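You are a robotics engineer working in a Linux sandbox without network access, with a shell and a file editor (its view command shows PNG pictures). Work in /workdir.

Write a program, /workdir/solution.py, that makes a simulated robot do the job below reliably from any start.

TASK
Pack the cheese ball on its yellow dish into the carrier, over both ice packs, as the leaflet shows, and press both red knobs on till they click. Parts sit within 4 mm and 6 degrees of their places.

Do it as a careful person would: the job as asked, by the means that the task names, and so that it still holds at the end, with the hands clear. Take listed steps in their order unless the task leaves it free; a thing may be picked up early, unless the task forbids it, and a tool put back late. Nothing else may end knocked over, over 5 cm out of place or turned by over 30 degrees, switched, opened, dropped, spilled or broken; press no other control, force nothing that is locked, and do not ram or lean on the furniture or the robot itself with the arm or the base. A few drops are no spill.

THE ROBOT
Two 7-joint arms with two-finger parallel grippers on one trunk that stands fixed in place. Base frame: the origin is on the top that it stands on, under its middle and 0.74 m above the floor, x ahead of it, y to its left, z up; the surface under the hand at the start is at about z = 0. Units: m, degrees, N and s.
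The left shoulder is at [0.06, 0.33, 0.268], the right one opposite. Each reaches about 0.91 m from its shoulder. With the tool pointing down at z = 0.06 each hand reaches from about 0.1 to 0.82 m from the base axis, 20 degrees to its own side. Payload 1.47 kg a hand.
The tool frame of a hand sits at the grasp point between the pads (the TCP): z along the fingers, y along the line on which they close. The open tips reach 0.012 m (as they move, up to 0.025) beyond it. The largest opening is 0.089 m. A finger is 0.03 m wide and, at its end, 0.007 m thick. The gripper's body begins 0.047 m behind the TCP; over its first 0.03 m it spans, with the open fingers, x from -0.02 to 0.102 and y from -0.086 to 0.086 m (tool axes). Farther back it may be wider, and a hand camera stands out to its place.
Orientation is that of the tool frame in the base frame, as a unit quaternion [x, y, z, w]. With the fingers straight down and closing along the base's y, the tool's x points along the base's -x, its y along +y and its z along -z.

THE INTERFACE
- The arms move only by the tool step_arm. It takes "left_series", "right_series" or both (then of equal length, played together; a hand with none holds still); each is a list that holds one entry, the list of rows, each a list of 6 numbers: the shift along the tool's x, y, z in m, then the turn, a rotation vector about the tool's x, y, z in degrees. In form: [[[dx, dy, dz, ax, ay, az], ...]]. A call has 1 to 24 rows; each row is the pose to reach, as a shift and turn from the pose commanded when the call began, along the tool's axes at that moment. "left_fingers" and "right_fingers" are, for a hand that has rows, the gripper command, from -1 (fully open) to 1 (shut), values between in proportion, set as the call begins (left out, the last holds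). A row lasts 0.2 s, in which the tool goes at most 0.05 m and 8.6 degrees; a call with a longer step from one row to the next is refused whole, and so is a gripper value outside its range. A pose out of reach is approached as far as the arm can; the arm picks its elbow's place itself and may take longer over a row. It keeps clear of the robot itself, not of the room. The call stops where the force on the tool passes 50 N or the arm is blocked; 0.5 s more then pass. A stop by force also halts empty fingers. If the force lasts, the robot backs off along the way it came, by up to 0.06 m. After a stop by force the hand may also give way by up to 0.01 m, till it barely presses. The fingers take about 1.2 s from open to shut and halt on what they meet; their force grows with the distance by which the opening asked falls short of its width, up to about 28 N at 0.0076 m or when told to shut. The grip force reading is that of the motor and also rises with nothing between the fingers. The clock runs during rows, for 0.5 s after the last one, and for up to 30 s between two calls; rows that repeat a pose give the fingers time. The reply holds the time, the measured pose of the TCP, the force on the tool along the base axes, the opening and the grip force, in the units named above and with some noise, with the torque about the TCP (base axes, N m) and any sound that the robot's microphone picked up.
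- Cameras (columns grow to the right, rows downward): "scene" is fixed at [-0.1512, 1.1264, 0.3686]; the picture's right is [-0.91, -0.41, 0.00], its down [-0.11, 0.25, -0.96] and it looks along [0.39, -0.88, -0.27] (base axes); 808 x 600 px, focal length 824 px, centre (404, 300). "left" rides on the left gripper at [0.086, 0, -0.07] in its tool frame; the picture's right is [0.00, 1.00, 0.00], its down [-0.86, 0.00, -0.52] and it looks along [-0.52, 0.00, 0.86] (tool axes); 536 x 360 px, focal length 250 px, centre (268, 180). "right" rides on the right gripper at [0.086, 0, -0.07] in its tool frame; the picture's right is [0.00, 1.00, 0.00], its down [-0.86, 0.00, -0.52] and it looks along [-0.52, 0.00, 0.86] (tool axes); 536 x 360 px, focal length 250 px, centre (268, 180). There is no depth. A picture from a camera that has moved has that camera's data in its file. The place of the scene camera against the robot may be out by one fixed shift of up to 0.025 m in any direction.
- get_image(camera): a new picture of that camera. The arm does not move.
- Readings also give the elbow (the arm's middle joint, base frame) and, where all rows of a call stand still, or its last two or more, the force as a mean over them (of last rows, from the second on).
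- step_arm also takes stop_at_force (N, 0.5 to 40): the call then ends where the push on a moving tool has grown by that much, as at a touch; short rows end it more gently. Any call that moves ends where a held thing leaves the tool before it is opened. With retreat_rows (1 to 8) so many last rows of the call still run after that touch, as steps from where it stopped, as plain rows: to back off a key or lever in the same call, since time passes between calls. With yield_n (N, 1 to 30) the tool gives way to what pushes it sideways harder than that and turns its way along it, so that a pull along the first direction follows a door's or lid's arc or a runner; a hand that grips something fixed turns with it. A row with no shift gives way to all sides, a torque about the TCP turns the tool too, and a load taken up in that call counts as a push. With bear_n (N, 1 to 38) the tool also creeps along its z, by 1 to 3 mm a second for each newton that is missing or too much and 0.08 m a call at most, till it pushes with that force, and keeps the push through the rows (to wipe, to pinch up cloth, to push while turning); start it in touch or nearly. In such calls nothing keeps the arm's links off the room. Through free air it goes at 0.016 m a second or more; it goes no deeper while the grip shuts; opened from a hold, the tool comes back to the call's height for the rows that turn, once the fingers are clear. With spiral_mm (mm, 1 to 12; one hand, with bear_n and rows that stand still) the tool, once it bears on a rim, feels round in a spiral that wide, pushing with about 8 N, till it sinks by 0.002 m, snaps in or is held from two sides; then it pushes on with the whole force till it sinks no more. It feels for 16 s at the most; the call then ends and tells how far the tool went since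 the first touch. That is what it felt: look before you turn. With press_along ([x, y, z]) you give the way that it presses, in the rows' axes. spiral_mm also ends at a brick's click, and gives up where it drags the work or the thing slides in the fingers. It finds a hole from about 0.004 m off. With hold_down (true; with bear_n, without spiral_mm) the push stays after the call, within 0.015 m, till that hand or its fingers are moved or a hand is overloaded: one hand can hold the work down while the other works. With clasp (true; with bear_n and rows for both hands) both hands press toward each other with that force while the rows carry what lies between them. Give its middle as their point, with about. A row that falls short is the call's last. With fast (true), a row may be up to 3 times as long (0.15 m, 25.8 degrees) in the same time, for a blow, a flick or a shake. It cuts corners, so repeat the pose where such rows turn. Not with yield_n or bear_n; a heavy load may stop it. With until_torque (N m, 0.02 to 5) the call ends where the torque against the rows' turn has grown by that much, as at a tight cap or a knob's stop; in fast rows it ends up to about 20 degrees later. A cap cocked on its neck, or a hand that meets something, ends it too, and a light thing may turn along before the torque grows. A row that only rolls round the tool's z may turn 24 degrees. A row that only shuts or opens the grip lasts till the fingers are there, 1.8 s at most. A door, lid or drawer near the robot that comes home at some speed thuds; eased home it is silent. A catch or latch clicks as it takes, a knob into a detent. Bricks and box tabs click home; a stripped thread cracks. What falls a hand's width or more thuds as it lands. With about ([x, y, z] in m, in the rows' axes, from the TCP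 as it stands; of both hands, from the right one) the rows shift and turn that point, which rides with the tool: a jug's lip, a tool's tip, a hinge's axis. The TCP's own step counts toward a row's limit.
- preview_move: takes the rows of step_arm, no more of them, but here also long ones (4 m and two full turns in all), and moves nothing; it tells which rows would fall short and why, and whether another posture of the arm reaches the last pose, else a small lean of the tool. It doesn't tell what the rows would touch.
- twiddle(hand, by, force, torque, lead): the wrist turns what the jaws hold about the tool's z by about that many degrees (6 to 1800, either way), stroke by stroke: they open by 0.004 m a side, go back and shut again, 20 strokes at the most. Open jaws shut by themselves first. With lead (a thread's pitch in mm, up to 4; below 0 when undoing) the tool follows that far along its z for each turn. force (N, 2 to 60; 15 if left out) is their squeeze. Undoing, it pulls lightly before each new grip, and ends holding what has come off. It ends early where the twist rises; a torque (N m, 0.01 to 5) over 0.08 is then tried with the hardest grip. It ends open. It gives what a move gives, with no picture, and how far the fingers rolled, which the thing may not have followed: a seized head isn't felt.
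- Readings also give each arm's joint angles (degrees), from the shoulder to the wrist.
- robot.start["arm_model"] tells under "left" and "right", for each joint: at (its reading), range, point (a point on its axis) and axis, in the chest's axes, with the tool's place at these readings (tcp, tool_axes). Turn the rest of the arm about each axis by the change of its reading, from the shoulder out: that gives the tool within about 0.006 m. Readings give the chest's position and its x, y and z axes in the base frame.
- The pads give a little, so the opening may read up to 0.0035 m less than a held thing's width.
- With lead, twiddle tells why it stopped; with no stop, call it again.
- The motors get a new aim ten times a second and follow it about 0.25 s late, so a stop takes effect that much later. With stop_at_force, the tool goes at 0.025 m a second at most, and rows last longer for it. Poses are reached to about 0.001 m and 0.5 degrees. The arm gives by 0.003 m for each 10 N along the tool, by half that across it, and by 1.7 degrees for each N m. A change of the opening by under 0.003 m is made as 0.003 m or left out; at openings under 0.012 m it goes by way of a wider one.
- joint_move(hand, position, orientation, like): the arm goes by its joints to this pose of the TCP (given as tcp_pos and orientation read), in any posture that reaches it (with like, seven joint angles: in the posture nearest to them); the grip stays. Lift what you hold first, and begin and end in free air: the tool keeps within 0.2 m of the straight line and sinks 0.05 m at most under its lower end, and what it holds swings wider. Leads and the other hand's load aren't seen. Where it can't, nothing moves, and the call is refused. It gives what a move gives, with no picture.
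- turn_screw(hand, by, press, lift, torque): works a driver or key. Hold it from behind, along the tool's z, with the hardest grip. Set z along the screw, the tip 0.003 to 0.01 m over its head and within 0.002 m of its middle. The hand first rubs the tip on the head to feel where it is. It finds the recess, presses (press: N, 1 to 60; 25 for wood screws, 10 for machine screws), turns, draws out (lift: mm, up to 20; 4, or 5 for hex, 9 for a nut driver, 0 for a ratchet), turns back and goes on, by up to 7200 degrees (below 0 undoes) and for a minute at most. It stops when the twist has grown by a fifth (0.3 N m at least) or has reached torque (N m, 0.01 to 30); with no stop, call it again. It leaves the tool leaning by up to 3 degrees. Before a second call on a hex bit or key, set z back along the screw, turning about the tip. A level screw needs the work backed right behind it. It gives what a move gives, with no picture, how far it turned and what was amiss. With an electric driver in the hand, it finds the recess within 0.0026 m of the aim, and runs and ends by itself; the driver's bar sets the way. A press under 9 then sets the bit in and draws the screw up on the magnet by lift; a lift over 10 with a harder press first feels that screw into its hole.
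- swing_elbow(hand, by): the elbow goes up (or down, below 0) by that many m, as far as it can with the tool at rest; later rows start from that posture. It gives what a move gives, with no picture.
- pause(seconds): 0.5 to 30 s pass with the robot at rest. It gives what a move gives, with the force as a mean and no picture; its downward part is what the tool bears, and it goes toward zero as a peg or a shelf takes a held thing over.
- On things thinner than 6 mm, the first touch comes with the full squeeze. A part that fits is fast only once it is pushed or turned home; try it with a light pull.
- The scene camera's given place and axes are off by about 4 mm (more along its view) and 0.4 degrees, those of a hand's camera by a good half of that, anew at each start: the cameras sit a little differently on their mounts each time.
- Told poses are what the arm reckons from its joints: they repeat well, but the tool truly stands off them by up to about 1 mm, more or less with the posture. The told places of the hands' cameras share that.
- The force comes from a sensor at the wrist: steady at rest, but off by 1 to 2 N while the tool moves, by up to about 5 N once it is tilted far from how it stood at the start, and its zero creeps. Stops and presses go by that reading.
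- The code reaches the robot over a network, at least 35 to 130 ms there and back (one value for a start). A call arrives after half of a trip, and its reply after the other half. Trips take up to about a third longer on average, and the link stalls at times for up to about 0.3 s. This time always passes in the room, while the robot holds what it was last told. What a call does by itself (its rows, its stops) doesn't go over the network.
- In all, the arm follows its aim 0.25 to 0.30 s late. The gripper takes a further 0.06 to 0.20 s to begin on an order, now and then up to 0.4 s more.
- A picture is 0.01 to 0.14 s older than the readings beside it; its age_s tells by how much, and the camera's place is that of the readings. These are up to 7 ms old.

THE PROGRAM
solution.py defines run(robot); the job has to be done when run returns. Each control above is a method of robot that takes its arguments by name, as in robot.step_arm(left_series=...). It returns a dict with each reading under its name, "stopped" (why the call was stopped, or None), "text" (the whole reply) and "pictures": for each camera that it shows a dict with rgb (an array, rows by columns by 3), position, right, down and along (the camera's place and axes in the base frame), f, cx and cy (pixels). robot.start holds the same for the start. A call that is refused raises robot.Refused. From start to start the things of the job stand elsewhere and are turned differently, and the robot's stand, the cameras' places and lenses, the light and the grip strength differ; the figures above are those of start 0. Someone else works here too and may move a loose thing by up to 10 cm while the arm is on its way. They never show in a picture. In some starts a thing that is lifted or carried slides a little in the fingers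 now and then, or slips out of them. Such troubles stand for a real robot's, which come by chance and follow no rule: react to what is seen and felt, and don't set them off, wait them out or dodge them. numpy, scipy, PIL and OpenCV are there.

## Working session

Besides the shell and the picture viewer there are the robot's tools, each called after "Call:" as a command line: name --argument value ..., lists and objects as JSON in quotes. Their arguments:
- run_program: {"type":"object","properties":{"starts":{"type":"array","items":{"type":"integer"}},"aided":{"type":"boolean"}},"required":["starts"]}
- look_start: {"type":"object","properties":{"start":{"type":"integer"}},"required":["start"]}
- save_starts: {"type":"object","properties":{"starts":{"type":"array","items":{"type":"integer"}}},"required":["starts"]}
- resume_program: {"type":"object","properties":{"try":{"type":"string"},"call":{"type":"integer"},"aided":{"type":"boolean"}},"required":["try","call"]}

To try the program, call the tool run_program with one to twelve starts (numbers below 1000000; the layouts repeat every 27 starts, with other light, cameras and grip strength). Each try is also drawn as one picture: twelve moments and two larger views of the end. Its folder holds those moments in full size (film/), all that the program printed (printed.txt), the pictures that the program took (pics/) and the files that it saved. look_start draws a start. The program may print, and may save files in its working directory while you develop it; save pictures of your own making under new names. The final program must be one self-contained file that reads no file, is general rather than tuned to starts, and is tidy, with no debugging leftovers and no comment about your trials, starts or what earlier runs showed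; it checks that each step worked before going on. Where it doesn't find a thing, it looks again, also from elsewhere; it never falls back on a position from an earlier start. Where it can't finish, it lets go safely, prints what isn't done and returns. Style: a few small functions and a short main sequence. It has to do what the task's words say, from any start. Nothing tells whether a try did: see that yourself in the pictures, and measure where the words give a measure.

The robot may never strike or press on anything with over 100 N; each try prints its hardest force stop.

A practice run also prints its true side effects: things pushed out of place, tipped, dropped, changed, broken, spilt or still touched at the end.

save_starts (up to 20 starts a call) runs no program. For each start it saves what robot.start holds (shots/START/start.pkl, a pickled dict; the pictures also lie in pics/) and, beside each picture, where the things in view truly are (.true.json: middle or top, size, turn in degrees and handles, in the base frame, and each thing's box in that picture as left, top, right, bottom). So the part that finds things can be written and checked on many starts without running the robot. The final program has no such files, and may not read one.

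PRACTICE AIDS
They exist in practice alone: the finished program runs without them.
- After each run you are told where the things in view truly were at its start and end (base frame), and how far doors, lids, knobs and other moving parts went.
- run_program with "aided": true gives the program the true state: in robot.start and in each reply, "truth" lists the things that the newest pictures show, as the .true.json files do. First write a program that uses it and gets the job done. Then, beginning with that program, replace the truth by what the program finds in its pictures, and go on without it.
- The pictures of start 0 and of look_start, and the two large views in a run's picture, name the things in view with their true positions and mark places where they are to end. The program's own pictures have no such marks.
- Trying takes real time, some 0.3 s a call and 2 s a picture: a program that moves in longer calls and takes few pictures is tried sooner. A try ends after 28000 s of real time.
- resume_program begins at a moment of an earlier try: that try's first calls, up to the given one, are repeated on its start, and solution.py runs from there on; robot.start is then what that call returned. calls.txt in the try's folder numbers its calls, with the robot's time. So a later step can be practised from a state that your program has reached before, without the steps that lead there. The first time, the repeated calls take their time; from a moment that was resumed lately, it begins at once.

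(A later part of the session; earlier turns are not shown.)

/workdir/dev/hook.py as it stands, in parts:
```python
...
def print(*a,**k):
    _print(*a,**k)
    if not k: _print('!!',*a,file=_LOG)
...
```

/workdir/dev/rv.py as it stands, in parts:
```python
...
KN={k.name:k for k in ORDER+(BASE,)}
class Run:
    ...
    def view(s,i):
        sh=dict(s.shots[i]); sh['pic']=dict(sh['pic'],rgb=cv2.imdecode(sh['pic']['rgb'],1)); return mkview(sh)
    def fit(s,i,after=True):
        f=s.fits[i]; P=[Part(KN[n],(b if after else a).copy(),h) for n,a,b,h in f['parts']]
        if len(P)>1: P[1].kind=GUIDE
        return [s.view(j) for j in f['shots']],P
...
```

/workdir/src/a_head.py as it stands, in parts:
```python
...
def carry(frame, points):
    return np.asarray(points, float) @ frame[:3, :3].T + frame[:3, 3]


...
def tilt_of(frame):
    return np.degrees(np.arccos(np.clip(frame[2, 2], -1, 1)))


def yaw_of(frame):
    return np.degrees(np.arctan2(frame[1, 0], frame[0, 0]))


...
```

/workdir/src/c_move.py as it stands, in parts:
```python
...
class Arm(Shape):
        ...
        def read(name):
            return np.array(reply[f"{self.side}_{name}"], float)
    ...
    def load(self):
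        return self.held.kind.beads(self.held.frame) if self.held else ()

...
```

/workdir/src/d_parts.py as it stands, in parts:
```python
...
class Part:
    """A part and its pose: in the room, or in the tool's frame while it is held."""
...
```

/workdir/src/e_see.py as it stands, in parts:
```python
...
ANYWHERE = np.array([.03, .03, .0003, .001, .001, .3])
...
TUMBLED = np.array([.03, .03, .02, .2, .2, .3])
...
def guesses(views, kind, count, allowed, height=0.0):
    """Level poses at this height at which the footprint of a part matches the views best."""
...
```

Call:
run_program --starts '[1,3,8,10,15,19]' --aided true

```text
start 1: the program ran to its end; ended at 1280 s after 866 calls; force stops 0; side effects: keep deck was dropped, not set down; keep ball was dropped, not set down; picture: runs/016_start1/film.png
truly, at the start (base frame, m): carrier base middle [0.402, 0.068, 0.031], turned -98.0 degrees; ice pack middle [0.204, 0.16, 0.011], turned -36.0 degrees; ice pack middle [0.203, 0.453, 0.011], turned 155.0 degrees; carrier shelf middle [0.502, -0.28, 0.018], turned -33.0 degrees; cheese ball dish middle [0.127, -0.176, 0.047], turned -175.0 degrees; carrier dome middle [0.392, 0.472, 0.068], turned -93.0 degrees; locking knob middle [0.251, -0.044, 0.011], turned 121.0 degrees; locking knob middle [0.325, -0.173, 0.011], turned -174.0 degrees; leaflet middle [0.63, 0.126, 0.133], turned -87.0 degrees
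truly, at the end (base frame, m): carrier base middle [0.402, 0.063, 0.031], turned -98.0 degrees; ice pack middle [0.442, 0.059, 0.016], turned 81.0 degrees; ice pack middle [0.363, 0.071, 0.016], turned -98.0 degrees; carrier shelf middle [0.403, 0.064, 0.048], turned 81.0 degrees; cheese ball dish middle [0.404, 0.063, 0.081], turned -98.0 degrees; carrier dome middle [0.401, 0.062, 0.11], turned -98.0 degrees; locking knob middle [0.422, 0.195, 0.058], turned 52.0 degrees; locking knob middle [0.383, -0.068, 0.058], turned 88.0 degrees
Trying again: the ice pack slipped out of the fingers.
Trying again: the shelf slipped out of the fingers.
Trying again: the dish slipped out of the fingers.
Trying again: the dome slipped out of the fingers.
Trying again: the knob slipped out of the fingers.
Trying again: the knob slipped out of the fingers.
The carrier is packed; both knobs have clicked.

start 3: the program ran to its end; ended at 3020 s after 1973 calls; force stops 0; side effects: none; picture: runs/016_start3/film.png
truly, at the start (base frame, m): carrier base middle [0.404, -0.198, 0.031], turned -99.0 degrees; ice pack middle [0.222, -0.284, 0.011], turned -64.0 degrees; ice pack middle [0.101, 0.141, 0.011], turned 124.0 degrees; carrier shelf middle [0.529, -0.617, 0.018], turned 64.0 degrees; cheese ball dish middle [0.282, -0.46, 0.047], turned -93.0 degrees; carrier dome middle [0.408, 0.193, 0.068], turned -69.0 degrees; locking knob middle [0.118, -0.515, 0.011], turned -171.0 degrees; locking knob middle [0.233, -0.667, 0.011], turned -90.0 degrees; leaflet middle [0.638, -0.212, 0.133], turned -91.0 degrees
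truly, at the end (base frame, m): carrier base middle [0.404, -0.199, 0.031], turned -98.0 degrees; ice pack middle [0.443, -0.204, 0.016], turned 82.0 degrees; ice pack middle [0.364, -0.194, 0.016], turned -99.0 degrees; carrier shelf middle [0.405, -0.201, 0.048], turned -98.0 degrees; cheese ball dish middle [0.404, -0.201, 0.081], turned -98.0 degrees; carrier dome middle [0.404, -0.198, 0.11], turned -98.0 degrees; locking knob middle [0.423, -0.067, 0.058], turned -85.0 degrees; locking knob middle [0.39, -0.321, 0.062], turned 152.0 degrees
Trying again: the ice pack slipped out of the fingers.
Trying again: the ice pack slipped out of the fingers.
Trying again: the shelf is not where it was.
Trying again: the shelf slipped out of the fingers.
Trying again: the dish slipped out of the fingers.
Trying again: the dome slipped out of the fingers.
Trying again: the knob slipped out of the fingers.
Trying again: the knob slipped out of the fingers.
Trying again: the knob cannot be brought to its place.
Trying again: the knob slipped out of the fingers.
Trying again: the knob cannot be brought to its place.
Trying again: the knob cannot be brought to its place.
Trying again: the knob cannot be brought to its place.
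Trying again: the knob cannot be brought to its place.
Trying again: the knob cannot be brought to its place.
Trying again: the knob cannot be brought to its place.
Trying again: the knob cannot be brought to its place.
Trying again: the knob cannot be brought to its place.
Trying again: the knob cannot be brought to its place.
Giving up: the knob could not be packed. Not packed: knob.

start 8: the program ran to its end; ended at 2209 s after 1518 calls; force stops 0; side effects: none; picture: runs/016_start8/film.png
truly, at the start (base frame, m): carrier base middle [0.409, -0.052, 0.031], turned -87.0 degrees; ice pack middle [0.159, 0.029, 0.011], turned 163.0 degrees; ice pack middle [0.189, 0.176, 0.011], turned -96.0 degrees; carrier shelf middle [0.419, -0.396, 0.018], turned -91.0 degrees; cheese ball dish middle [0.152, -0.545, 0.047], turned 9.0 degrees; carrier dome middle [0.471, 0.309, 0.068], turned -177.0 degrees; locking knob middle [0.442, -0.566, 0.011], turned 120.0 degrees; locking knob middle [0.256, -0.241, 0.011], turned -53.0 degrees; leaflet middle [0.643, -0.094, 0.133], turned -90.0 degrees
truly, at the end (base frame, m): carrier base middle [0.41, -0.05, 0.031], turned -87.0 degrees; ice pack middle [0.371, -0.051, 0.016], turned 93.0 degrees; ice pack middle [0.45, -0.048, 0.016], turned -87.0 degrees; carrier shelf middle [0.409, -0.049, 0.048], turned 93.0 degrees; cheese ball dish middle [0.41, -0.051, 0.081], turned 93.0 degrees; carrier dome middle [0.411, -0.05, 0.11], turned -87.0 degrees; locking knob middle [0.417, -0.182, 0.058], turned -59.0 degrees; locking knob middle [0.403, 0.083, 0.058], turned 30.0 degrees
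Trying again: the ice pack slipped out of the fingers.
Trying again: the ice pack slipped out of the fingers.
Trying again: the shelf slipped out of the fingers.
Trying again: the shelf sits off its place.
Trying again: the shelf sits off its place.
Trying again: the shelf sits off its place.
Trying again: the shelf sits off its place.
Trying again: the dish slipped out of the fingers.
Trying again: the knob slipped out of the fingers.
Trying again: the knob slipped out of the fingers.
Trying again: the knob slipped out of the fingers.
The carrier is packed; both knobs have clicked.

start 10: the program ran to its end; ended at 2616 s after 1845 calls; force stops 0; side effects: keep deck was dropped, not set down; keep ice1 was dropped, not set down; keep dome was dropped, not set down; picture: runs/016_start10/film.png
truly, at the start (base frame, m): carrier base middle [0.418, -0.185, 0.031], turned -86.0 degrees; ice pack middle [0.17, -0.022, 0.011], turned -3.0 degrees; ice pack middle [0.239, 0.114, 0.011], turned -92.0 degrees; carrier shelf middle [0.505, -0.542, 0.018], turned -76.0 degrees; cheese ball dish middle [0.263, -0.453, 0.047], turned -16.0 degrees; carrier dome middle [0.529, 0.206, 0.068], turned -15.0 degrees; locking knob middle [0.13, -0.573, 0.011], turned 86.0 degrees; locking knob middle [0.402, -0.724, 0.011], turned -160.0 degrees; leaflet middle [0.641, -0.175, 0.133], turned -89.0 degrees
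truly, at the end (base frame, m): carrier base middle [0.417, -0.193, 0.031], turned -86.0 degrees; carrier shelf middle [0.418, -0.194, 0.048], turned -86.0 degrees; cheese ball dish middle [0.418, -0.193, 0.081], turned -86.0 degrees; carrier dome middle [0.417, -0.194, 0.11], turned -86.0 degrees; locking knob middle [0.408, -0.06, 0.058], turned -22.0 degrees; locking knob middle [0.442, 0.142, 0.011], turned -15.0 degrees
Trying again: the ice pack slipped out of the fingers.
Trying again: the ice pack slipped out of the fingers.
Trying again: the shelf slipped out of the fingers.
Trying again: the dome slipped out of the fingers.
Trying again: the dome slipped out of the fingers.
Trying again: the knob slipped out of the fingers.
Trying again: the knob slipped out of the fingers.
Trying again: the knob slipped out of the fingers.
Trying again: the knob slipped out of the fingers.
Trying again: the knob is not where it was.
Trying again: the knob does not go home.
Trying again: the knob cannot be brought to its place.
Trying again: the knob cannot be brought to its place.
Trying again: the knob cannot be brought to its place.
Trying again: the knob cannot be brought to its place.
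Trying again: the knob cannot be brought to its place.
Giving up: the knob could not be packed. Not packed: knob.

start 15: the program ran to its end; ended at 1837 s after 1248 calls; force stops 0; side effects: keep ice1 was dropped, not set down; picture: runs/016_start15/film.png
truly, at the start (base frame, m): carrier base middle [0.376, -0.109, 0.031], turned -92.0 degrees; ice pack middle [0.175, 0.117, 0.011], turned 172.0 degrees; ice pack middle [0.209, 0.279, 0.011], turned -31.0 degrees; carrier shelf middle [0.39, -0.484, 0.018], turned -43.0 degrees; cheese ball dish middle [0.182, -0.18, 0.047], turned 164.0 degrees; carrier dome middle [0.426, 0.263, 0.068], turned -88.0 degrees; locking knob middle [0.347, -0.3, 0.011], turned -36.0 degrees; leaflet middle [0.642, -0.124, 0.133], turned -91.0 degrees
truly, at the end (base frame, m): carrier base middle [0.379, -0.113, 0.031], turned -92.0 degrees; ice pack middle [0.419, -0.114, 0.016], turned 88.0 degrees; ice pack middle [0.336, -0.148, 0.051], turned 79.0 degrees; carrier shelf middle [0.39, -0.484, 0.018], turned -43.0 degrees; cheese ball dish middle [0.182, -0.18, 0.047], turned 164.0 degrees; carrier dome middle [0.426, 0.264, 0.068], turned -88.0 degrees; locking knob middle [0.101, -0.53, 0.011], turned -122.0 degrees; locking knob middle [0.347, -0.3, 0.011], turned -36.0 degrees
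Trying again: the ice pack slipped out of the fingers.
Trying again: the ice pack slipped out of the fingers.
Trying again: the ice pack is nowhere to be seen.
Trying again: the ice pack is nowhere to be seen.
Trying again: the ice pack is nowhere to be seen.
Trying again: the ice pack is nowhere to be seen.
Trying again: the ice pack is nowhere to be seen.
Trying again: the ice pack is nowhere to be seen.
Trying again: the ice pack is nowhere to be seen.
Trying again: the ice pack is nowhere to be seen.
Trying again: the ice pack is nowhere to be seen.
Trying again: the ice pack is nowhere to be seen.
Trying again: the ice pack is nowhere to be seen.
Trying again: the ice pack is nowhere to be seen.
Trying again: the ice pack is nowhere to be seen.
Giving up: the ice pack could not be packed. Not packed: ice pack, shelf, dish, dome, knob, knob.

start 19: the program ran to its end; ended at 2524 s after 1677 calls; force stops 0; side effects: keep dome was dropped, not set down; keep ice1 was dropped, not set down; picture: runs/016_start19/film.png
truly, at the start (base frame, m): carrier base middle [0.409, -0.089, 0.031], turned -84.0 degrees; ice pack middle [0.241, 0.122, 0.011], turned -83.0 degrees; ice pack middle [0.099, 0.169, 0.011], turned 46.0 degrees; carrier shelf middle [0.38, -0.442, 0.018], turned 173.0 degrees; cheese ball dish middle [0.137, -0.128, 0.047], turned 26.0 degrees; carrier dome middle [0.467, 0.301, 0.068], turned -164.0 degrees; locking knob middle [0.419, -0.571, 0.011], turned 27.0 degrees; leaflet middle [0.634, -0.125, 0.133], turned -91.0 degrees
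truly, at the end (base frame, m): carrier base middle [0.409, -0.088, 0.031], turned -83.0 degrees; ice pack middle [0.449, -0.083, 0.016], turned 96.0 degrees; ice pack middle [0.37, -0.093, 0.016], turned 96.0 degrees; carrier shelf middle [0.407, -0.088, 0.048], turned -83.0 degrees; cheese ball dish middle [0.407, -0.089, 0.081], turned 97.0 degrees; carrier dome middle [0.363, -0.11, 0.116], turned 96.0 degrees; locking knob middle [0.185, -0.327, 0.011], turned -77.0 degrees; locking knob middle [0.419, -0.571, 0.011], turned 27.0 degrees
truly, parts that move: microwave start button slides from 0 (shut) to 2 (open) mm: -0 at the start, -0 to -0 on the way, -0 at the end; microwave stop button slides from 0 (shut) to 2 (open) mm: -0 at the start, -0 to -0 on the way, -0 at the end
Trying again: the ice pack slipped out of the fingers.
Trying again: the ice pack slipped out of the fingers.
Trying again: the ice pack slipped out of the fingers.
Trying again: the shelf slipped out of the fingers.
Trying again: the shelf slipped out of the fingers.
Trying again: the dome slipped out of the fingers.
Trying again: the dome is nowhere to be seen.
Trying again: the dome is nowhere to be seen.
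Trying again: the dome is nowhere to be seen.
Trying again: the dome is nowhere to be seen.
Trying again: the dome is nowhere to be seen.
Trying again: the dome is nowhere to be seen.
Trying again: the dome is nowhere to be seen.
Trying again: the dome is nowhere to be seen.
Trying again: the dome is nowhere to be seen.
Trying again: the dome is nowhere to be seen.
Trying again: the dome is nowhere to be seen.
Trying again: the dome is nowhere to be seen.
Trying again: the dome is nowhere to be seen.
Trying again: the dome is nowhere to be seen.
Trying again: the dome is nowhere to be seen.
Giving up: the dome could not be packed. Not packed: dome, knob, knob.
```

```bash
cd /workdir; for s in 1 3 8 10 15 19; do echo "## $s"; grep -E "!!|=====|IDENT|DROP|THREAD" runs/016_start$s/log.txt | sed -E "s/!! Trying again: the /! /; s/ out of the fingers//; s/===== /= /; s/cost //; s/ +/ /g; s/ice pack/pack/; s/IDENT/ID/; s/, [0-9]+, [0-9]+\]/]/; s/False/F/; s/True/T/; s/ yaw 0.0//; s/ open 0.0[0-9]*//; s/\[\(//; s/\)\]//; s/'//g" | grep -v "slipped" | awk '{k=$0; gsub(/[-0-9. ]/,"",k)} {if (c[k]++<6 || k !~ /nowhere|cannot|\[\]$/) print}' | cut -c1-100 > /tmp/o$s.txt; wc -l /tmp/o$s.txt; done; grep -E "DROP|ID|!" /tmp/o1.txt; echo; grep -vE "= (pack|shelf|dish|dome)" /tmp/o3.txt | head -48
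```

```text
## 1
29 /tmp/o1.txt
## 3
64 /tmp/o3.txt
## 8
50 /tmp/o8.txt
## 10
74 /tmp/o10.txt
## 15
19 /tmp/o15.txt
## 19
39 /tmp/o19.txt
 DROP pack [0.368 0.114 0.0983]
 ID pack [28] [0.367, 0.115, 0.027], T, err [0.3 0.3 1.5] yaw -0.2 tilt 15.0/15
 DROP shelf [0.4127 0.1542 0.2139]
 ID shelf [49, 50] []
 ID shelf [51] [0.409, 0.075, 0.045], T, err [0.1 0.3 3.1] yaw 0.1 tilt 0.3/0
 DROP dish [0.3907 0.0009 0.2318]
 ID dish [77] [0.398, 0.085, 0.04], T, err [-0.4 0.2 0.4] tilt 5.3/5
 DROP dome [0.4007 0.0666 0.3198]
 ID dome [103] [0.433, 0.064, 0.045], T, err [-0.3 0.1 1.3] yaw -0.3 tilt 3.2/3
 DROP knob [0.4187 0.1985 0.1415]
 ID knob [140] [0.42, 0.194, 0.051], T, err [-0.5 -0.1 3.2] tilt 0.2/0
 DROP knob [0.4208 0.1989 0.1412]
 ID knob [156] [0.421, 0.193, 0.051], T, err [-0.5 0.4 3. ] tilt 0.2/0
!! The carrier is packed; both knobs have clicked.

 DROP pack [ 0.3583 -0.236 0.0959]
 ID pack [17] [0.221, -0.284, -0.0], F, err [-0.6 0.3 -0. ] yaw 0.2 tilt 0.0/0
 ID pack [20] [0.358, -0.227, 0.02], T, err [ 0.9 -0.1 -4.2] yaw -0.2 tilt 14.4/14
 DROP pack [ 0.451 -0.1605 0.0965]
 ID pack [36] [0.449, -0.168, 0.021], T, err [ 0.3 -0.9 -3.5] yaw 0.2 tilt 14.9/14
 ID pack [39] [0.359, -0.227, 0.021], T, err [ 1.3 -0.1 -3.5] yaw -0.2 tilt 14.3/14
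 ID pack [58] [0.362, -0.225, 0.021], T, err [ 1.1 -0.3 -3.2] yaw 0.2 tilt 14.5/15
! shelf is not where it was.
 ID shelf [78] [0.429, -0.628, -0.0], F, err [-0. -1.5 -0.1] yaw -0.2 tilt 0.0/0
 DROP shelf [ 0.3917 -0.2838 0.1468]
 ID shelf [93] [0.405, -0.204, 0.034], T, err [ 0.7 -0.6 -2.1] tilt 3.0/3
 DROP dish [ 0.395 -0.2666 0.169 ]
 ID dish [120] [0.383, -0.212, 0.035], T, err [ 0.9 -0.3 -4.3] yaw -0.1 tilt 5.7/6
 DROP dome [0.4111 0.185 0.323 ]
 ID dome [141] [0.388, 0.184, -0.0], F, err [-0.4 -0.8 -0. ] yaw -0.1 tilt 0.0/0
= knob right 0.71 lean -10 x -0.004 
 DROP knob [ 0.3867 -0.3339 0.1409]
 ID knob [168] [0.118, -0.516, -0.0], F, err [-0.1 -0.5 -0. ] tilt 0.0/0
 ID knob [171] [0.387, -0.329, 0.052], T, err [ 1.6 -0. -4.7] tilt 60.7/62
= knob right 1.07 lean -20 x -0.009 
 DROP knob [ 0.3701 -0.4374 0.2398]
 ID knob [186] [0.536, -0.567, 0.005], T, err [ 0. -0.5 -4.9] tilt 87.0/85
 ID knob [189] [0.386, -0.331, 0.055], T, err [ 0.7 -1.6 -1.4] tilt 61.1/62
! knob cannot be brought to its place.
 ID knob [201] [0.536, -0.567, 0.01], F, err [-0.2 -0.7 0.1] tilt 85.2/85
 ID knob [204] [0.386, -0.331, 0.055], T, err [ 0.4 -0.8 -2.1] tilt 64.4/62
= knob right 3.83 lean 90 x 0.018 TO TABLE
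 ID knob [220] [0.289, 0.01, 0.01], F, err [-0.5 0.1 0.1] tilt 85.2/82
 ID knob [223] [0.386, -0.33, 0.054], T, err [ 0.6 -0.4 -3.6] tilt 66.1/62
= knob right 2.38 lean -30 x -0.015 TO TABLE
 ID knob [239] [0.438, 0.06, -0.0], F, err [-0.4 -0.1 -0. ] tilt 0.0/0
 ID knob [242] [0.387, -0.331, 0.053], T, err [ 0.9 -0.5 -4.7] tilt 66.6/62
= knob left 0.69 lean -10 x -0.004 
 DROP knob [ 0.4248 -0.0635 0.1413]
 ID knob [258] [0.423, -0.067, 0.046], T, err [-0.1 -0.3 -1.9] tilt 0.7/0
 ID knob [261] [0.387, -0.33, 0.054], T, err [ 0.7 -0.2 -3.7] tilt 66.8/62
= knob right 2.44 lean -20 x -0.009 
 THREAD above -1.2 [-1.1 -3.7]
 ID knob [279] [0.386, -0.33, 0.054], T, err [ 0.8 -0.4 -3.9] tilt 65.7/63
! knob cannot be brought to its place.
 ID knob [291] [0.386, -0.33, 0.054], T, err [ 0.7 -0.3 -3.7] tilt 65.9/63
! knob cannot be brought to its place.
 ID knob [303] [0.386, -0.33, 0.053], T, err [ 0.9 -0.4 -4.6] tilt 64.9/63
! knob cannot be brought to its place.
 ID knob [315] [0.387, -0.33, 0.053], T, err [ 1.3 -0.2 -4.3] tilt 65.6/63
! knob cannot be brought to its place.
 ID knob [327] [0.387, -0.331, 0.053], T, err [ 0.9 -0.5 -4.8] tilt 66.5/63
! knob cannot be brought to its place.
```

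```bash
cd /workdir && grep -vE "= (pack|dish|dome)" /tmp/o8.txt | sed -n '5,48p' | cut -c1-82; echo "## 10"; sed -n '/DROP knob/,$p' /tmp/o10.txt | head -44 | cut -c1-82
```

```text
= shelf right 0.02 lean 0 x -0.087 
 DROP shelf [ 0.4166 -0.1398 0.2135]
 ID shelf [71] [0.41, -0.061, 0.036], T, err [ 0.2 -0.7 1.5] yaw -0.4 tilt 4.6/5
= shelf right 1.08 lean 0 x -0.087 
! shelf sits off its place.
 ID shelf [91] [0.41, -0.05, 0.042], T, err [ 0.1 -0.1 5.7] yaw 0.5 tilt 3.3/3
= shelf right 0.62 lean 0 x -0.087 
! shelf sits off its place.
 ID shelf [111] [0.41, -0.049, 0.042], T, err [ 0.1 -0.2 5.7] yaw 0.3 tilt 3.3/3
= shelf right 0.65 lean 0 x -0.087 
! shelf sits off its place.
 ID shelf [131] [0.41, -0.049, 0.042], T, err [-0. -0.3 5.8] yaw 0.3 tilt 3.2/3
= shelf right 0.65 lean 0 x -0.087 
! shelf sits off its place.
 ID shelf [151] [0.41, -0.049, 0.042], T, err [ 0.3 -0.2 6.1] yaw 0.2 tilt 3.2/3
= shelf right 0.66 lean 0 x -0.087 
 DROP dish [0.4101 0.016 0.1691]
 ID dish [178] [0.383, -0.026, 0.039], T, err [ 0.2 -0.3 0.2] yaw 0.1 tilt 0.2/0
= knob right 0.7 lean -10 x -0.004 
 DROP knob [ 0.5523 -0.2448 0.2136]
 ID knob [210] [0.256, -0.241, 0.0], F, err [0.3 0.3 0. ] tilt 0.0/0
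 ID knob [213] [0.463, -0.27, 0.01], F, err [ 0.1 -0.2 0.1] tilt 85.2/82
= knob left 0.75 lean -10 x -0.004 
 DROP knob [ 0.4192 -0.1876 0.1413]
 ID knob [230] [0.462, -0.269, 0.01], F, err [0.1 0. 0.1] tilt 85.2/82
 ID knob [233] [0.417, -0.183, 0.054], T, err [ 0. -0.5 0.2] tilt 14.1/17
= knob right 3.45 lean -30 x -0.015 
 THREAD above 2.5 [0.2 0.3]
 ID knob [246] [0.463, -0.269, 0.01], F, err [ 0.4 -0.2 0.1] tilt 85.2/82
= knob right 4.13 lean 90 x 0.018 TO TABLE
 ID knob [257] [0.25, 0.011, 0.01], F, err [ 0.5 -0.7 0.1] tilt 85.2/82
= knob right 2.07 lean -30 x -0.015 TO TABLE
 ID knob [268] [0.28, 0.181, -0.0], F, err [ 0.5 -0.3 -0. ] tilt 0.0/0
= knob right 0.74 lean -10 x -0.004 
 DROP knob [ 0.4193 -0.1883 0.1413]
 ID knob [285] [0.417, -0.183, 0.049], T, err [-0.1 0.2 1.2] tilt 0.7/0
= knob left 3.03 lean -10 x -0.004 
 THREAD above 4.7 [ 0.2 -1.7]
!! The carrier is packed; both knobs have clicked.
## 10
 DROP knob [ 0.4251 -0.3258 0.1414]
 ID knob [141] [0.424, -0.46, 0.01], F, err [0.4 0.2 0.1] tilt 85.2/82
 ID knob [144] [0.13, -0.573, 0.0], F, err [-0.4 0.2 0. ] tilt 0.0/0
= knob right 0.83 lean -10 x -0.004 
 DROP knob [ 0.4253 -0.3261 0.1415]
 ID knob [154] [0.431, -0.363, 0.022], F, err [-0.8 -0.2 0. ] tilt 180.0/180
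 ID knob [157] [0.424, -0.459, 0.01], F, err [0.4 0.2 0.1] tilt 85.2/82
= knob right 4.98 lean 90 x 0.018 TO TABLE
 ID knob [168] [0.431, -0.363, 0.022], F, err [-1. -0. 0.] tilt 180.0/180
 ID knob [171] [0.286, 0.013, 0.01], F, err [0.1 0.5 0.1] tilt 85.2/82
= knob right 1.91 lean -30 x -0.015 TO TABLE
 ID knob [182] [0.431, -0.363, 0.022], F, err [-0.9 -0.2 0. ] tilt 180.0/180
 ID knob [185] [0.4, 0.101, -0.0], F, err [-0.8 0.5 -0. ] tilt 0.0/0
= knob left 0.68 lean -10 x -0.004 
 DROP knob [ 0.4081 -0.0512 0.1412]
 ID knob [201] [0.431, -0.363, 0.022], F, err [-0.6 0. 0. ] tilt 180.0/180
 ID knob [204] [0.411, -0.052, 0.059], T, err [2.5 0.5 0.7] tilt 66.5/60
= knob right 7.2 lean 150 x 0.017 TO TABLE
 ID knob [219] [0.21, 0.18, 0.01], F, err [-0.3 -0.3 0.1] tilt 85.2/85
 ID knob [222] [0.213, 0.157, 0.009], T, err [-0.6 -1.1 -3.5] tilt 97.6/85
= knob left 4.47 lean -30 x -0.015 TO TABLE
 ID knob [238] [0.28, 0.02, -0.0], F, err [-0.4 0.1 -0. ] tilt 0.0/0
 ID knob [241] []
 ID knob [244] []
= knob left 0.71 lean -10 x -0.004 
! knob is not where it was.
= knob left 0.07 lean -10 x -0.004 TO TABLE
 ID knob [263] [0.279, 0.02, -0.0], F, err [-0. -0.1 -0. ] tilt 0.0/0
 ID knob [266] []
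= knob left 0.71 lean -10 x -0.004 
 THREAD above 19.2 [-0.8 4.5]
 THREAD above 11.1 [0.8 5.9]
! knob does not go home.
= knob left 0.04 lean -8 x -0.005 TO TABLE
 ID knob [284] [0.269, 0.021, -0.0], F, err [-0.2 -0.3 -0. ] tilt 0.0/0
 ID knob [287] [0.252, 0.008, 0.01], F, err [-1.7 1.2 0.1] tilt 85.2/83
= knob right 2.23 lean -30 x -0.015 
 THREAD above 1.2 [-3.7 0.6]
 ID knob [302] [0.254, 0.009, 0.01], F, err [0.4 0.5 0.1] tilt 85.2/82
= knob left 3.84 lean 90 x 0.018 TO TABLE
 ID knob [315] [0.447, 0.151, 0.006], T, err [-0.1 -0.2 -3.2] tilt 79.4/82
! knob cannot be brought to its place.
 ID knob [324] [0.447, 0.151, 0.006], T, err [-0. -0.4 -3.4] tilt 79.1/82
! knob cannot be brought to its place.
```

```bash
cd /workdir && cat > dev/idn.py <<'E'
exec(open('dev/rv.py').read())
MID={'ice pack':.011,'shelf':.018,'dish':.047,'dome':.068,'knob':.011}
TN={'base':'carrier base','ice pack':'ice pack','shelf':'carrier shelf','dish':'cheese ball dish','dome':'carrier dome','knob':'locking knob'}
def case(name,k):
    R=Run(name); I=pickle.load(open(f'runs/{name}/idents.pkl','rb'))[k]
    T={}
    for i in I['shots']:
        for t in R.shots[i]['truth']: T[t['name'],tuple(np.round(t['centre'],2))]=t
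    return [R.view(i) for i in I['shots']],KN[I['kind']],list(T.values())
E
cat > dev/tmp.py <<'E'
exec(open('dev/idn.py').read())
ims=[]
for name,k in (('016_start15',-1),('016_start19',-1)):
    I=pickle.load(open(f'runs/{name}/idents.pkl','rb')); print([(i['kind'][:4],i['shots']) for i in I][-4:])
    V,kind,T=case(name,k); print([(t['name'],t['centre'],t['yaw'],t.get('tilt')) for t in T if t['name'] in(TN[kind.name],'carrier base')])
    for h in (0,.005,.025,.045):
        for f in guesses(V,kind,3,lambda f:True,h):
            p=Part(kind,f,askew=h>0); s=fit(V,{p:TUMBLED if h else ANYWHERE},(),(20,14,10,6,3,2))[p]
            print(h,f[:2,3],round(yaw_of(f)),'->',carry(p.frame,(0,0,MID[kind.name])),round(yaw_of(p.frame)),round(tilt_of(p.frame)),round(s,2))
    ims+=[np.clip(v.rgb[...,::-1]*1.2,0,255).astype(np.uint8) for v in V[:2]]
cv2.imwrite('dev/m.png',np.vstack([np.hstack(ims[:2]),np.hstack(ims[2:4])]))
E
python dev/tmp.py
```

```text
[('ice ', [214, 215, 216]), ('ice ', [217, 218, 219]), ('ice ', [230, 231, 232]), ('ice ', [233, 234, 235])]
[('carrier base', [0.379, -0.113, 0.031], -92.0, 0), ('ice pack', [0.419, -0.114, 0.016], 88.0, 0), ('ice pack', [0.336, -0.148, 0.051], 79.0, 92)]
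0 [ 0.416 -0.116] 90 -> [ 0.419 -0.114  0.011] 88 0 0.84
0 [ 0.308 -0.156] 70 -> [ 0.309 -0.155  0.011] 69 0 0.08
0 [ 0.268 -0.28 ] 70 -> [ 0.27  -0.26   0.011] 71 0 0.03
0.005 [ 0.42  -0.116] 90 -> [ 0.419 -0.114  0.017] 88 1 0.85
0.005 [ 0.312 -0.156] 70 -> [ 0.307 -0.153  0.006] 76 16 0.17
0.005 [ 0.276 -0.264] 70 -> [ 0.279 -0.246  0.017] 68 19 0.05
0.025 [ 0.42  -0.112] 85 -> [ 0.419 -0.114  0.018] 88 1 0.85
0.025 [ 0.324 -0.148] 75 -> [ 0.311 -0.142  0.043] 72 10 0.01
0.025 [ 0.308 -0.196] 70 -> [ 0.301 -0.184  0.019] 78 22 0.05
0.045 [ 0.34  -0.148] 75 -> [ 0.343 -0.146  0.06 ] 78 17 0.24
0.045 [ 0.424 -0.112] 85 -> [ 0.419 -0.114  0.018] 88 1 0.86
0.045 [ 0.388 -0.136] 145 -> [ 0.387 -0.135  0.049] 140 9 0.06
[('dome', [297, 298, 299]), ('dome', [310, 311, 312]), ('dome', [323, 324, 325]), ('dome', [336, 337, 338])]
[('carrier base', [0.409, -0.088, 0.031], -83.0, 0), ('carrier dome', [0.363, -0.11, 0.116], 96.0, 17)]
0 [ 0.332 -0.1  ] 105 -> [ 0.331 -0.096  0.068] 106 0 0.13
0 [ 0.336 -0.12 ] 105 -> [ 0.336 -0.114  0.068] 106 0 0.1
0 [ 0.344 -0.148] 110 -> [ 0.345 -0.142  0.068] 109 0 0.09
0.005 [ 0.332 -0.1  ] 105 -> [ 0.337 -0.098  0.058] 100 8 0.2
0.005 [ 0.34  -0.128] 105 -> [ 0.343 -0.131  0.061] 99 10 0.11
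0.005 [ 0.288 -0.084] 100 -> [ 0.272 -0.084  0.057] 101 10 0.08
0.025 [ 0.348 -0.136] 105 -> [ 0.351 -0.131  0.088] 107 4 0.14
0.025 [ 0.312 -0.1  ] 100 -> [ 0.32  -0.099  0.097] 98 2 0.14
0.025 [0.644 0.048] 65 -> [0.673 0.069 0.067] 59 9 0.15
0.045 [ 0.344 -0.116] 105 -> [ 0.354 -0.11   0.11 ] 95 11 0.32
0.045 [0.616 0.02 ] 65 -> [0.596 0.002 0.13 ] 73 13 0.14
0.045 [ 0.492 -0.108] 100 -> [ 0.494 -0.108  0.119] 105 6 0.1
```

View /workdir/dev/m.png

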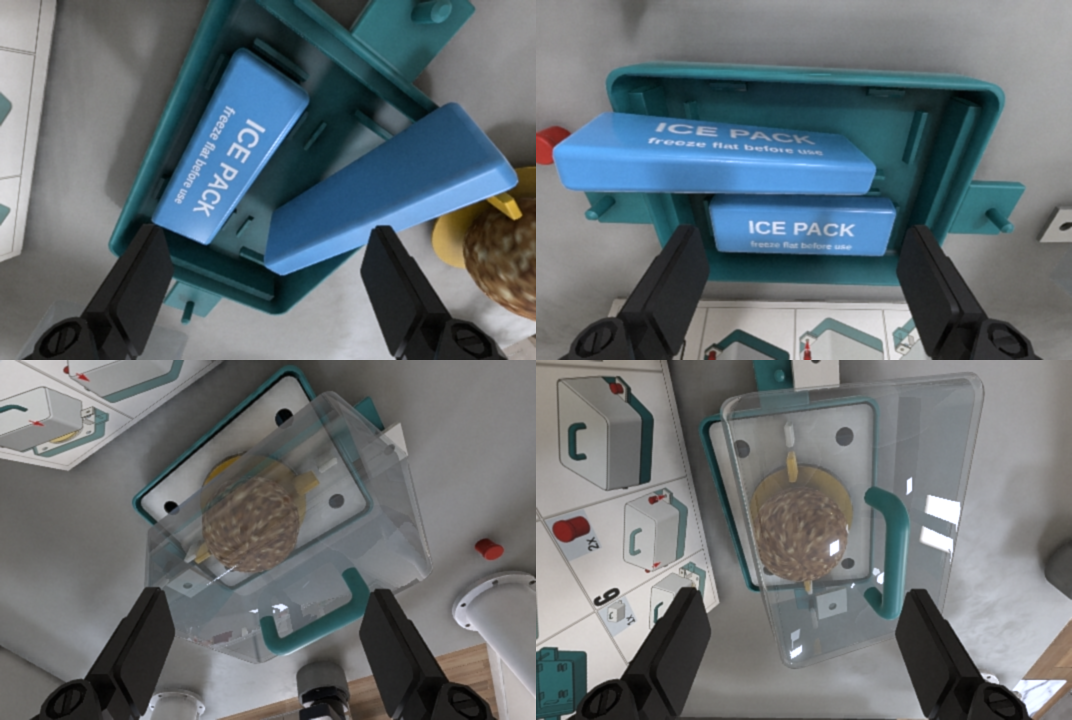

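```bash
cd /workdir && awk '/===== shelf right cost 0.62/{f=1} f' runs/016_start8/log.txt | grep -v -E " join |get_image" | head -24 | sed -e "s/the commanded pose is now the measured one//; s/'stop_at_force': 5//; s/ M \[[^]]*\]//" | cut -c1-150; grep -E "DROP|IDENT" runs/016_start8/log.txt | head -6 | cut -c1-140; python - <<'E'
import pickle
S,_=pickle.load(open('/workdir/runs/016_start8/shots.pkl','rb'))
for i in (50,55,71,91,111,151,165):
    print(i,[(t['name'][-5:],t['centre'],t['yaw'],t.get('tilt')) for t in S[i]['truth'] if t['name'] in('ice pack','carrier shelf','carrier base')])
E
```

```text
===== shelf right cost 0.62 lean 0 x -0.087 open 0.035 
486 728.0 step r [0.4176, -0.2857, 0.5847] F [-0.9, -0.6, -0.5] w 0.035 0.1 {'right_fingers': 0.213} 
  FIT30 shelf share 0.86 moved [-1.3  0.3 -2. ] [ 0.   0.  -0.7] err [0.3 1.3 3.8] yaw -0.1 tilt 3.4/3
492 735.2 step r [0.4064, 0.0358, 0.1111] F [-1.1, -0.5, -0.2] w 0.035 0.1  
  FIT31 shelf share 0.88 moved [-0.1  0.2 -1.1] [-0.  -0.1  0.1] err [0.5 1.5 2.6] yaw -0.0 tilt 3.3/3
  FIT32 shelf share 0.89 moved [-0.2 -0.  -0.4] [0.1 0.1 0. ] err [0.4 1.7 2.2] yaw -0.0 tilt 3.3/3
495 738.6 step r [0.4058, 0.0363, 0.0796] F [-1.0, -0.6, -0.2] w 0.035 0.1 {'stop_at_force': 8} 
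496 740.4 step r [0.4058, 0.0364, 0.0796] F [-1.1, -0.4, -0.2] w 0.0061 27.7 {'right_fingers': 1.0} 
499 744.5 step r [0.4057, 0.0363, 0.1601] F [-1.2, -0.4, -1.7] w 0.0061 27.5  
  FIT33 shelf held share 0.75 moved [-0.   0.  -0.6] [ 0.   0.1 -0. ] err [ 0.8 -2.2  1.8] yaw -0.2 tilt 0.1/0
  FIT33 base share 0.86 moved [-0.  -0.6  0.1] [-0.   0.  -0.3] err [ 0.6 -0.8 -0.3] yaw 0.3 tilt 0.0/0
508 756.9 step r [0.4142, -0.1398, 0.0969] F [-1.1, -0.2, -1.6] w 0.0061 27.3 {} 
  FIT34 shelf held share 0.82 moved [-0.3  0.  -0.5] [ 0.   0.1 -0. ] err [ 0.3 -2.2  1.8] yaw 0.3 tilt 0.2/0
  FIT34 base share 0.57 moved [0.  0.1 0.1] [0. 0. 0.] err [ 0.5 -0.8 -0.2] yaw 0.3 tilt 0.0/0
  FIT35 shelf held share 0.82 moved [-0.3  0.  -0.7] [0.  0.1 0. ] err [ 0.3 -2.5  1.1] yaw 0.3 tilt 0.4/0
  FIT35 base share 0.81 moved [-0.4  0.1  0.1] [ 0.  0. -0.] err [ 0.5 -1.1 -0.1] yaw 0.2 tilt 0.0/0
511 762.3 step r [0.4144, -0.1394, 0.0694] F [-1.4, -0.5, 1.0] w 0.0061 27.8 {} ['stopped in row 18 (right hand): the force on the tool changed by as 
  LOWER shelf above 2.9
512 763.7 step r [0.4145, -0.1392, 0.0693] F [-0.9, -0.2, -0.1] w 0.022 0.0 {'right_fingers': 0.506} 
513 766.7 step r [0.414, -0.1389, 0.1498] F [-0.8, -0.2, -0.5] w 0.022 0.1  
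  FIT36 shelf share 0.85 moved [2.3 0.4 4.6] [ 0.4 -1.5 -0. ] err [-0.9 -1.3 -1. ] yaw 0.2 tilt 1.6/3
  FIT36 base share 0.89 moved [-0.6  0.6 -0. ] [ 0. -0. -0.] err [-0.1 -1.8 -0.1] yaw 0.2 tilt 0.0/0
!! Trying again: the shelf sits off its place.
525 779.5 step r [0.4181, -0.2853, 0.5848] F [-0.9, -0.3, -0.4] w 0.0889 0.0 {'right_fingers': -1.0} 
  DROP ice pack [ 0.3761 -0.0998  0.0965]
  IDENT ice pack [28, 29, 30] [([0.375, -0.093, 0.025], True, 'err [-0.6 -0.   1. ] yaw 0.1 tilt 14.6/15')]
  DROP ice pack [ 0.3702 -0.0439  0.0954]
  IDENT ice pack [44, 45, 46] [([0.375, -0.088, 0.025], True, 'err [ 0.3 -0.6  1.1] yaw 0.0 tilt 14.5/15')]
  DROP shelf [ 0.4166 -0.1398  0.2135]
  IDENT shelf [71, 72, 73] [([0.41, -0.061, 0.036], True, 'err [ 0.2 -0.7  1.5] yaw -0.4 tilt 4.6/5')]
50 [(' base', [0.411, -0.052, 0.031], -87.0, 0), (' pack', [0.373, -0.095, 0.07], 93.0, 1), (' pack', [0.451, -0.05, 0.016], -87.0, 0), ('shelf', [0.419, -0.396, 0.018], -91.0, 0)]
55 [(' base', [0.409, -0.052, 0.031], -87.0, 0), (' pack', [0.37, -0.053, 0.016], 93.0, 0), (' pack', [0.449, -0.05, 0.016], -87.0, 0), ('shelf', [0.419, -0.396, 0.018], -91.0, 0)]
71 [(' base', [0.409, -0.052, 0.031], -87.0, 0), (' pack', [0.37, -0.053, 0.016], 93.0, 0), (' pack', [0.449, -0.05, 0.016], -87.0, 0), ('shelf', [0.41, -0.059, 0.052], 94.0, 5)]
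91 [(' base', [0.409, -0.052, 0.031], -87.0, 0), (' pack', [0.37, -0.053, 0.016], 93.0, 0), (' pack', [0.449, -0.05, 0.016], -87.0, 0), ('shelf', [0.41, -0.051, 0.054], 93.0, 3)]
111 [(' base', [0.409, -0.052, 0.031], -87.0, 0), (' pack', [0.37, -0.053, 0.016], 93.0, 0), (' pack', [0.45, -0.05, 0.016], -87.0, 0), ('shelf', [0.41, -0.05, 0.054], -87.0, 3)]
151 [(' base', [0.41, -0.052, 0.031], -87.0, 0), (' pack', [0.37, -0.053, 0.016], 93.0, 0), (' pack', [0.45, -0.05, 0.016], -87.0, 0), ('shelf', [0.41, -0.05, 0.054], -87.0, 3)]
165 [(' base', [0.41, -0.052, 0.031], -87.0, 0), (' pack', [0.371, -0.053, 0.016], 93.0, 0), (' pack', [0.45, -0.05, 0.016], -87.0, 0), ('shelf', [0.41, -0.05, 0.048], 93.0, 0)]
```

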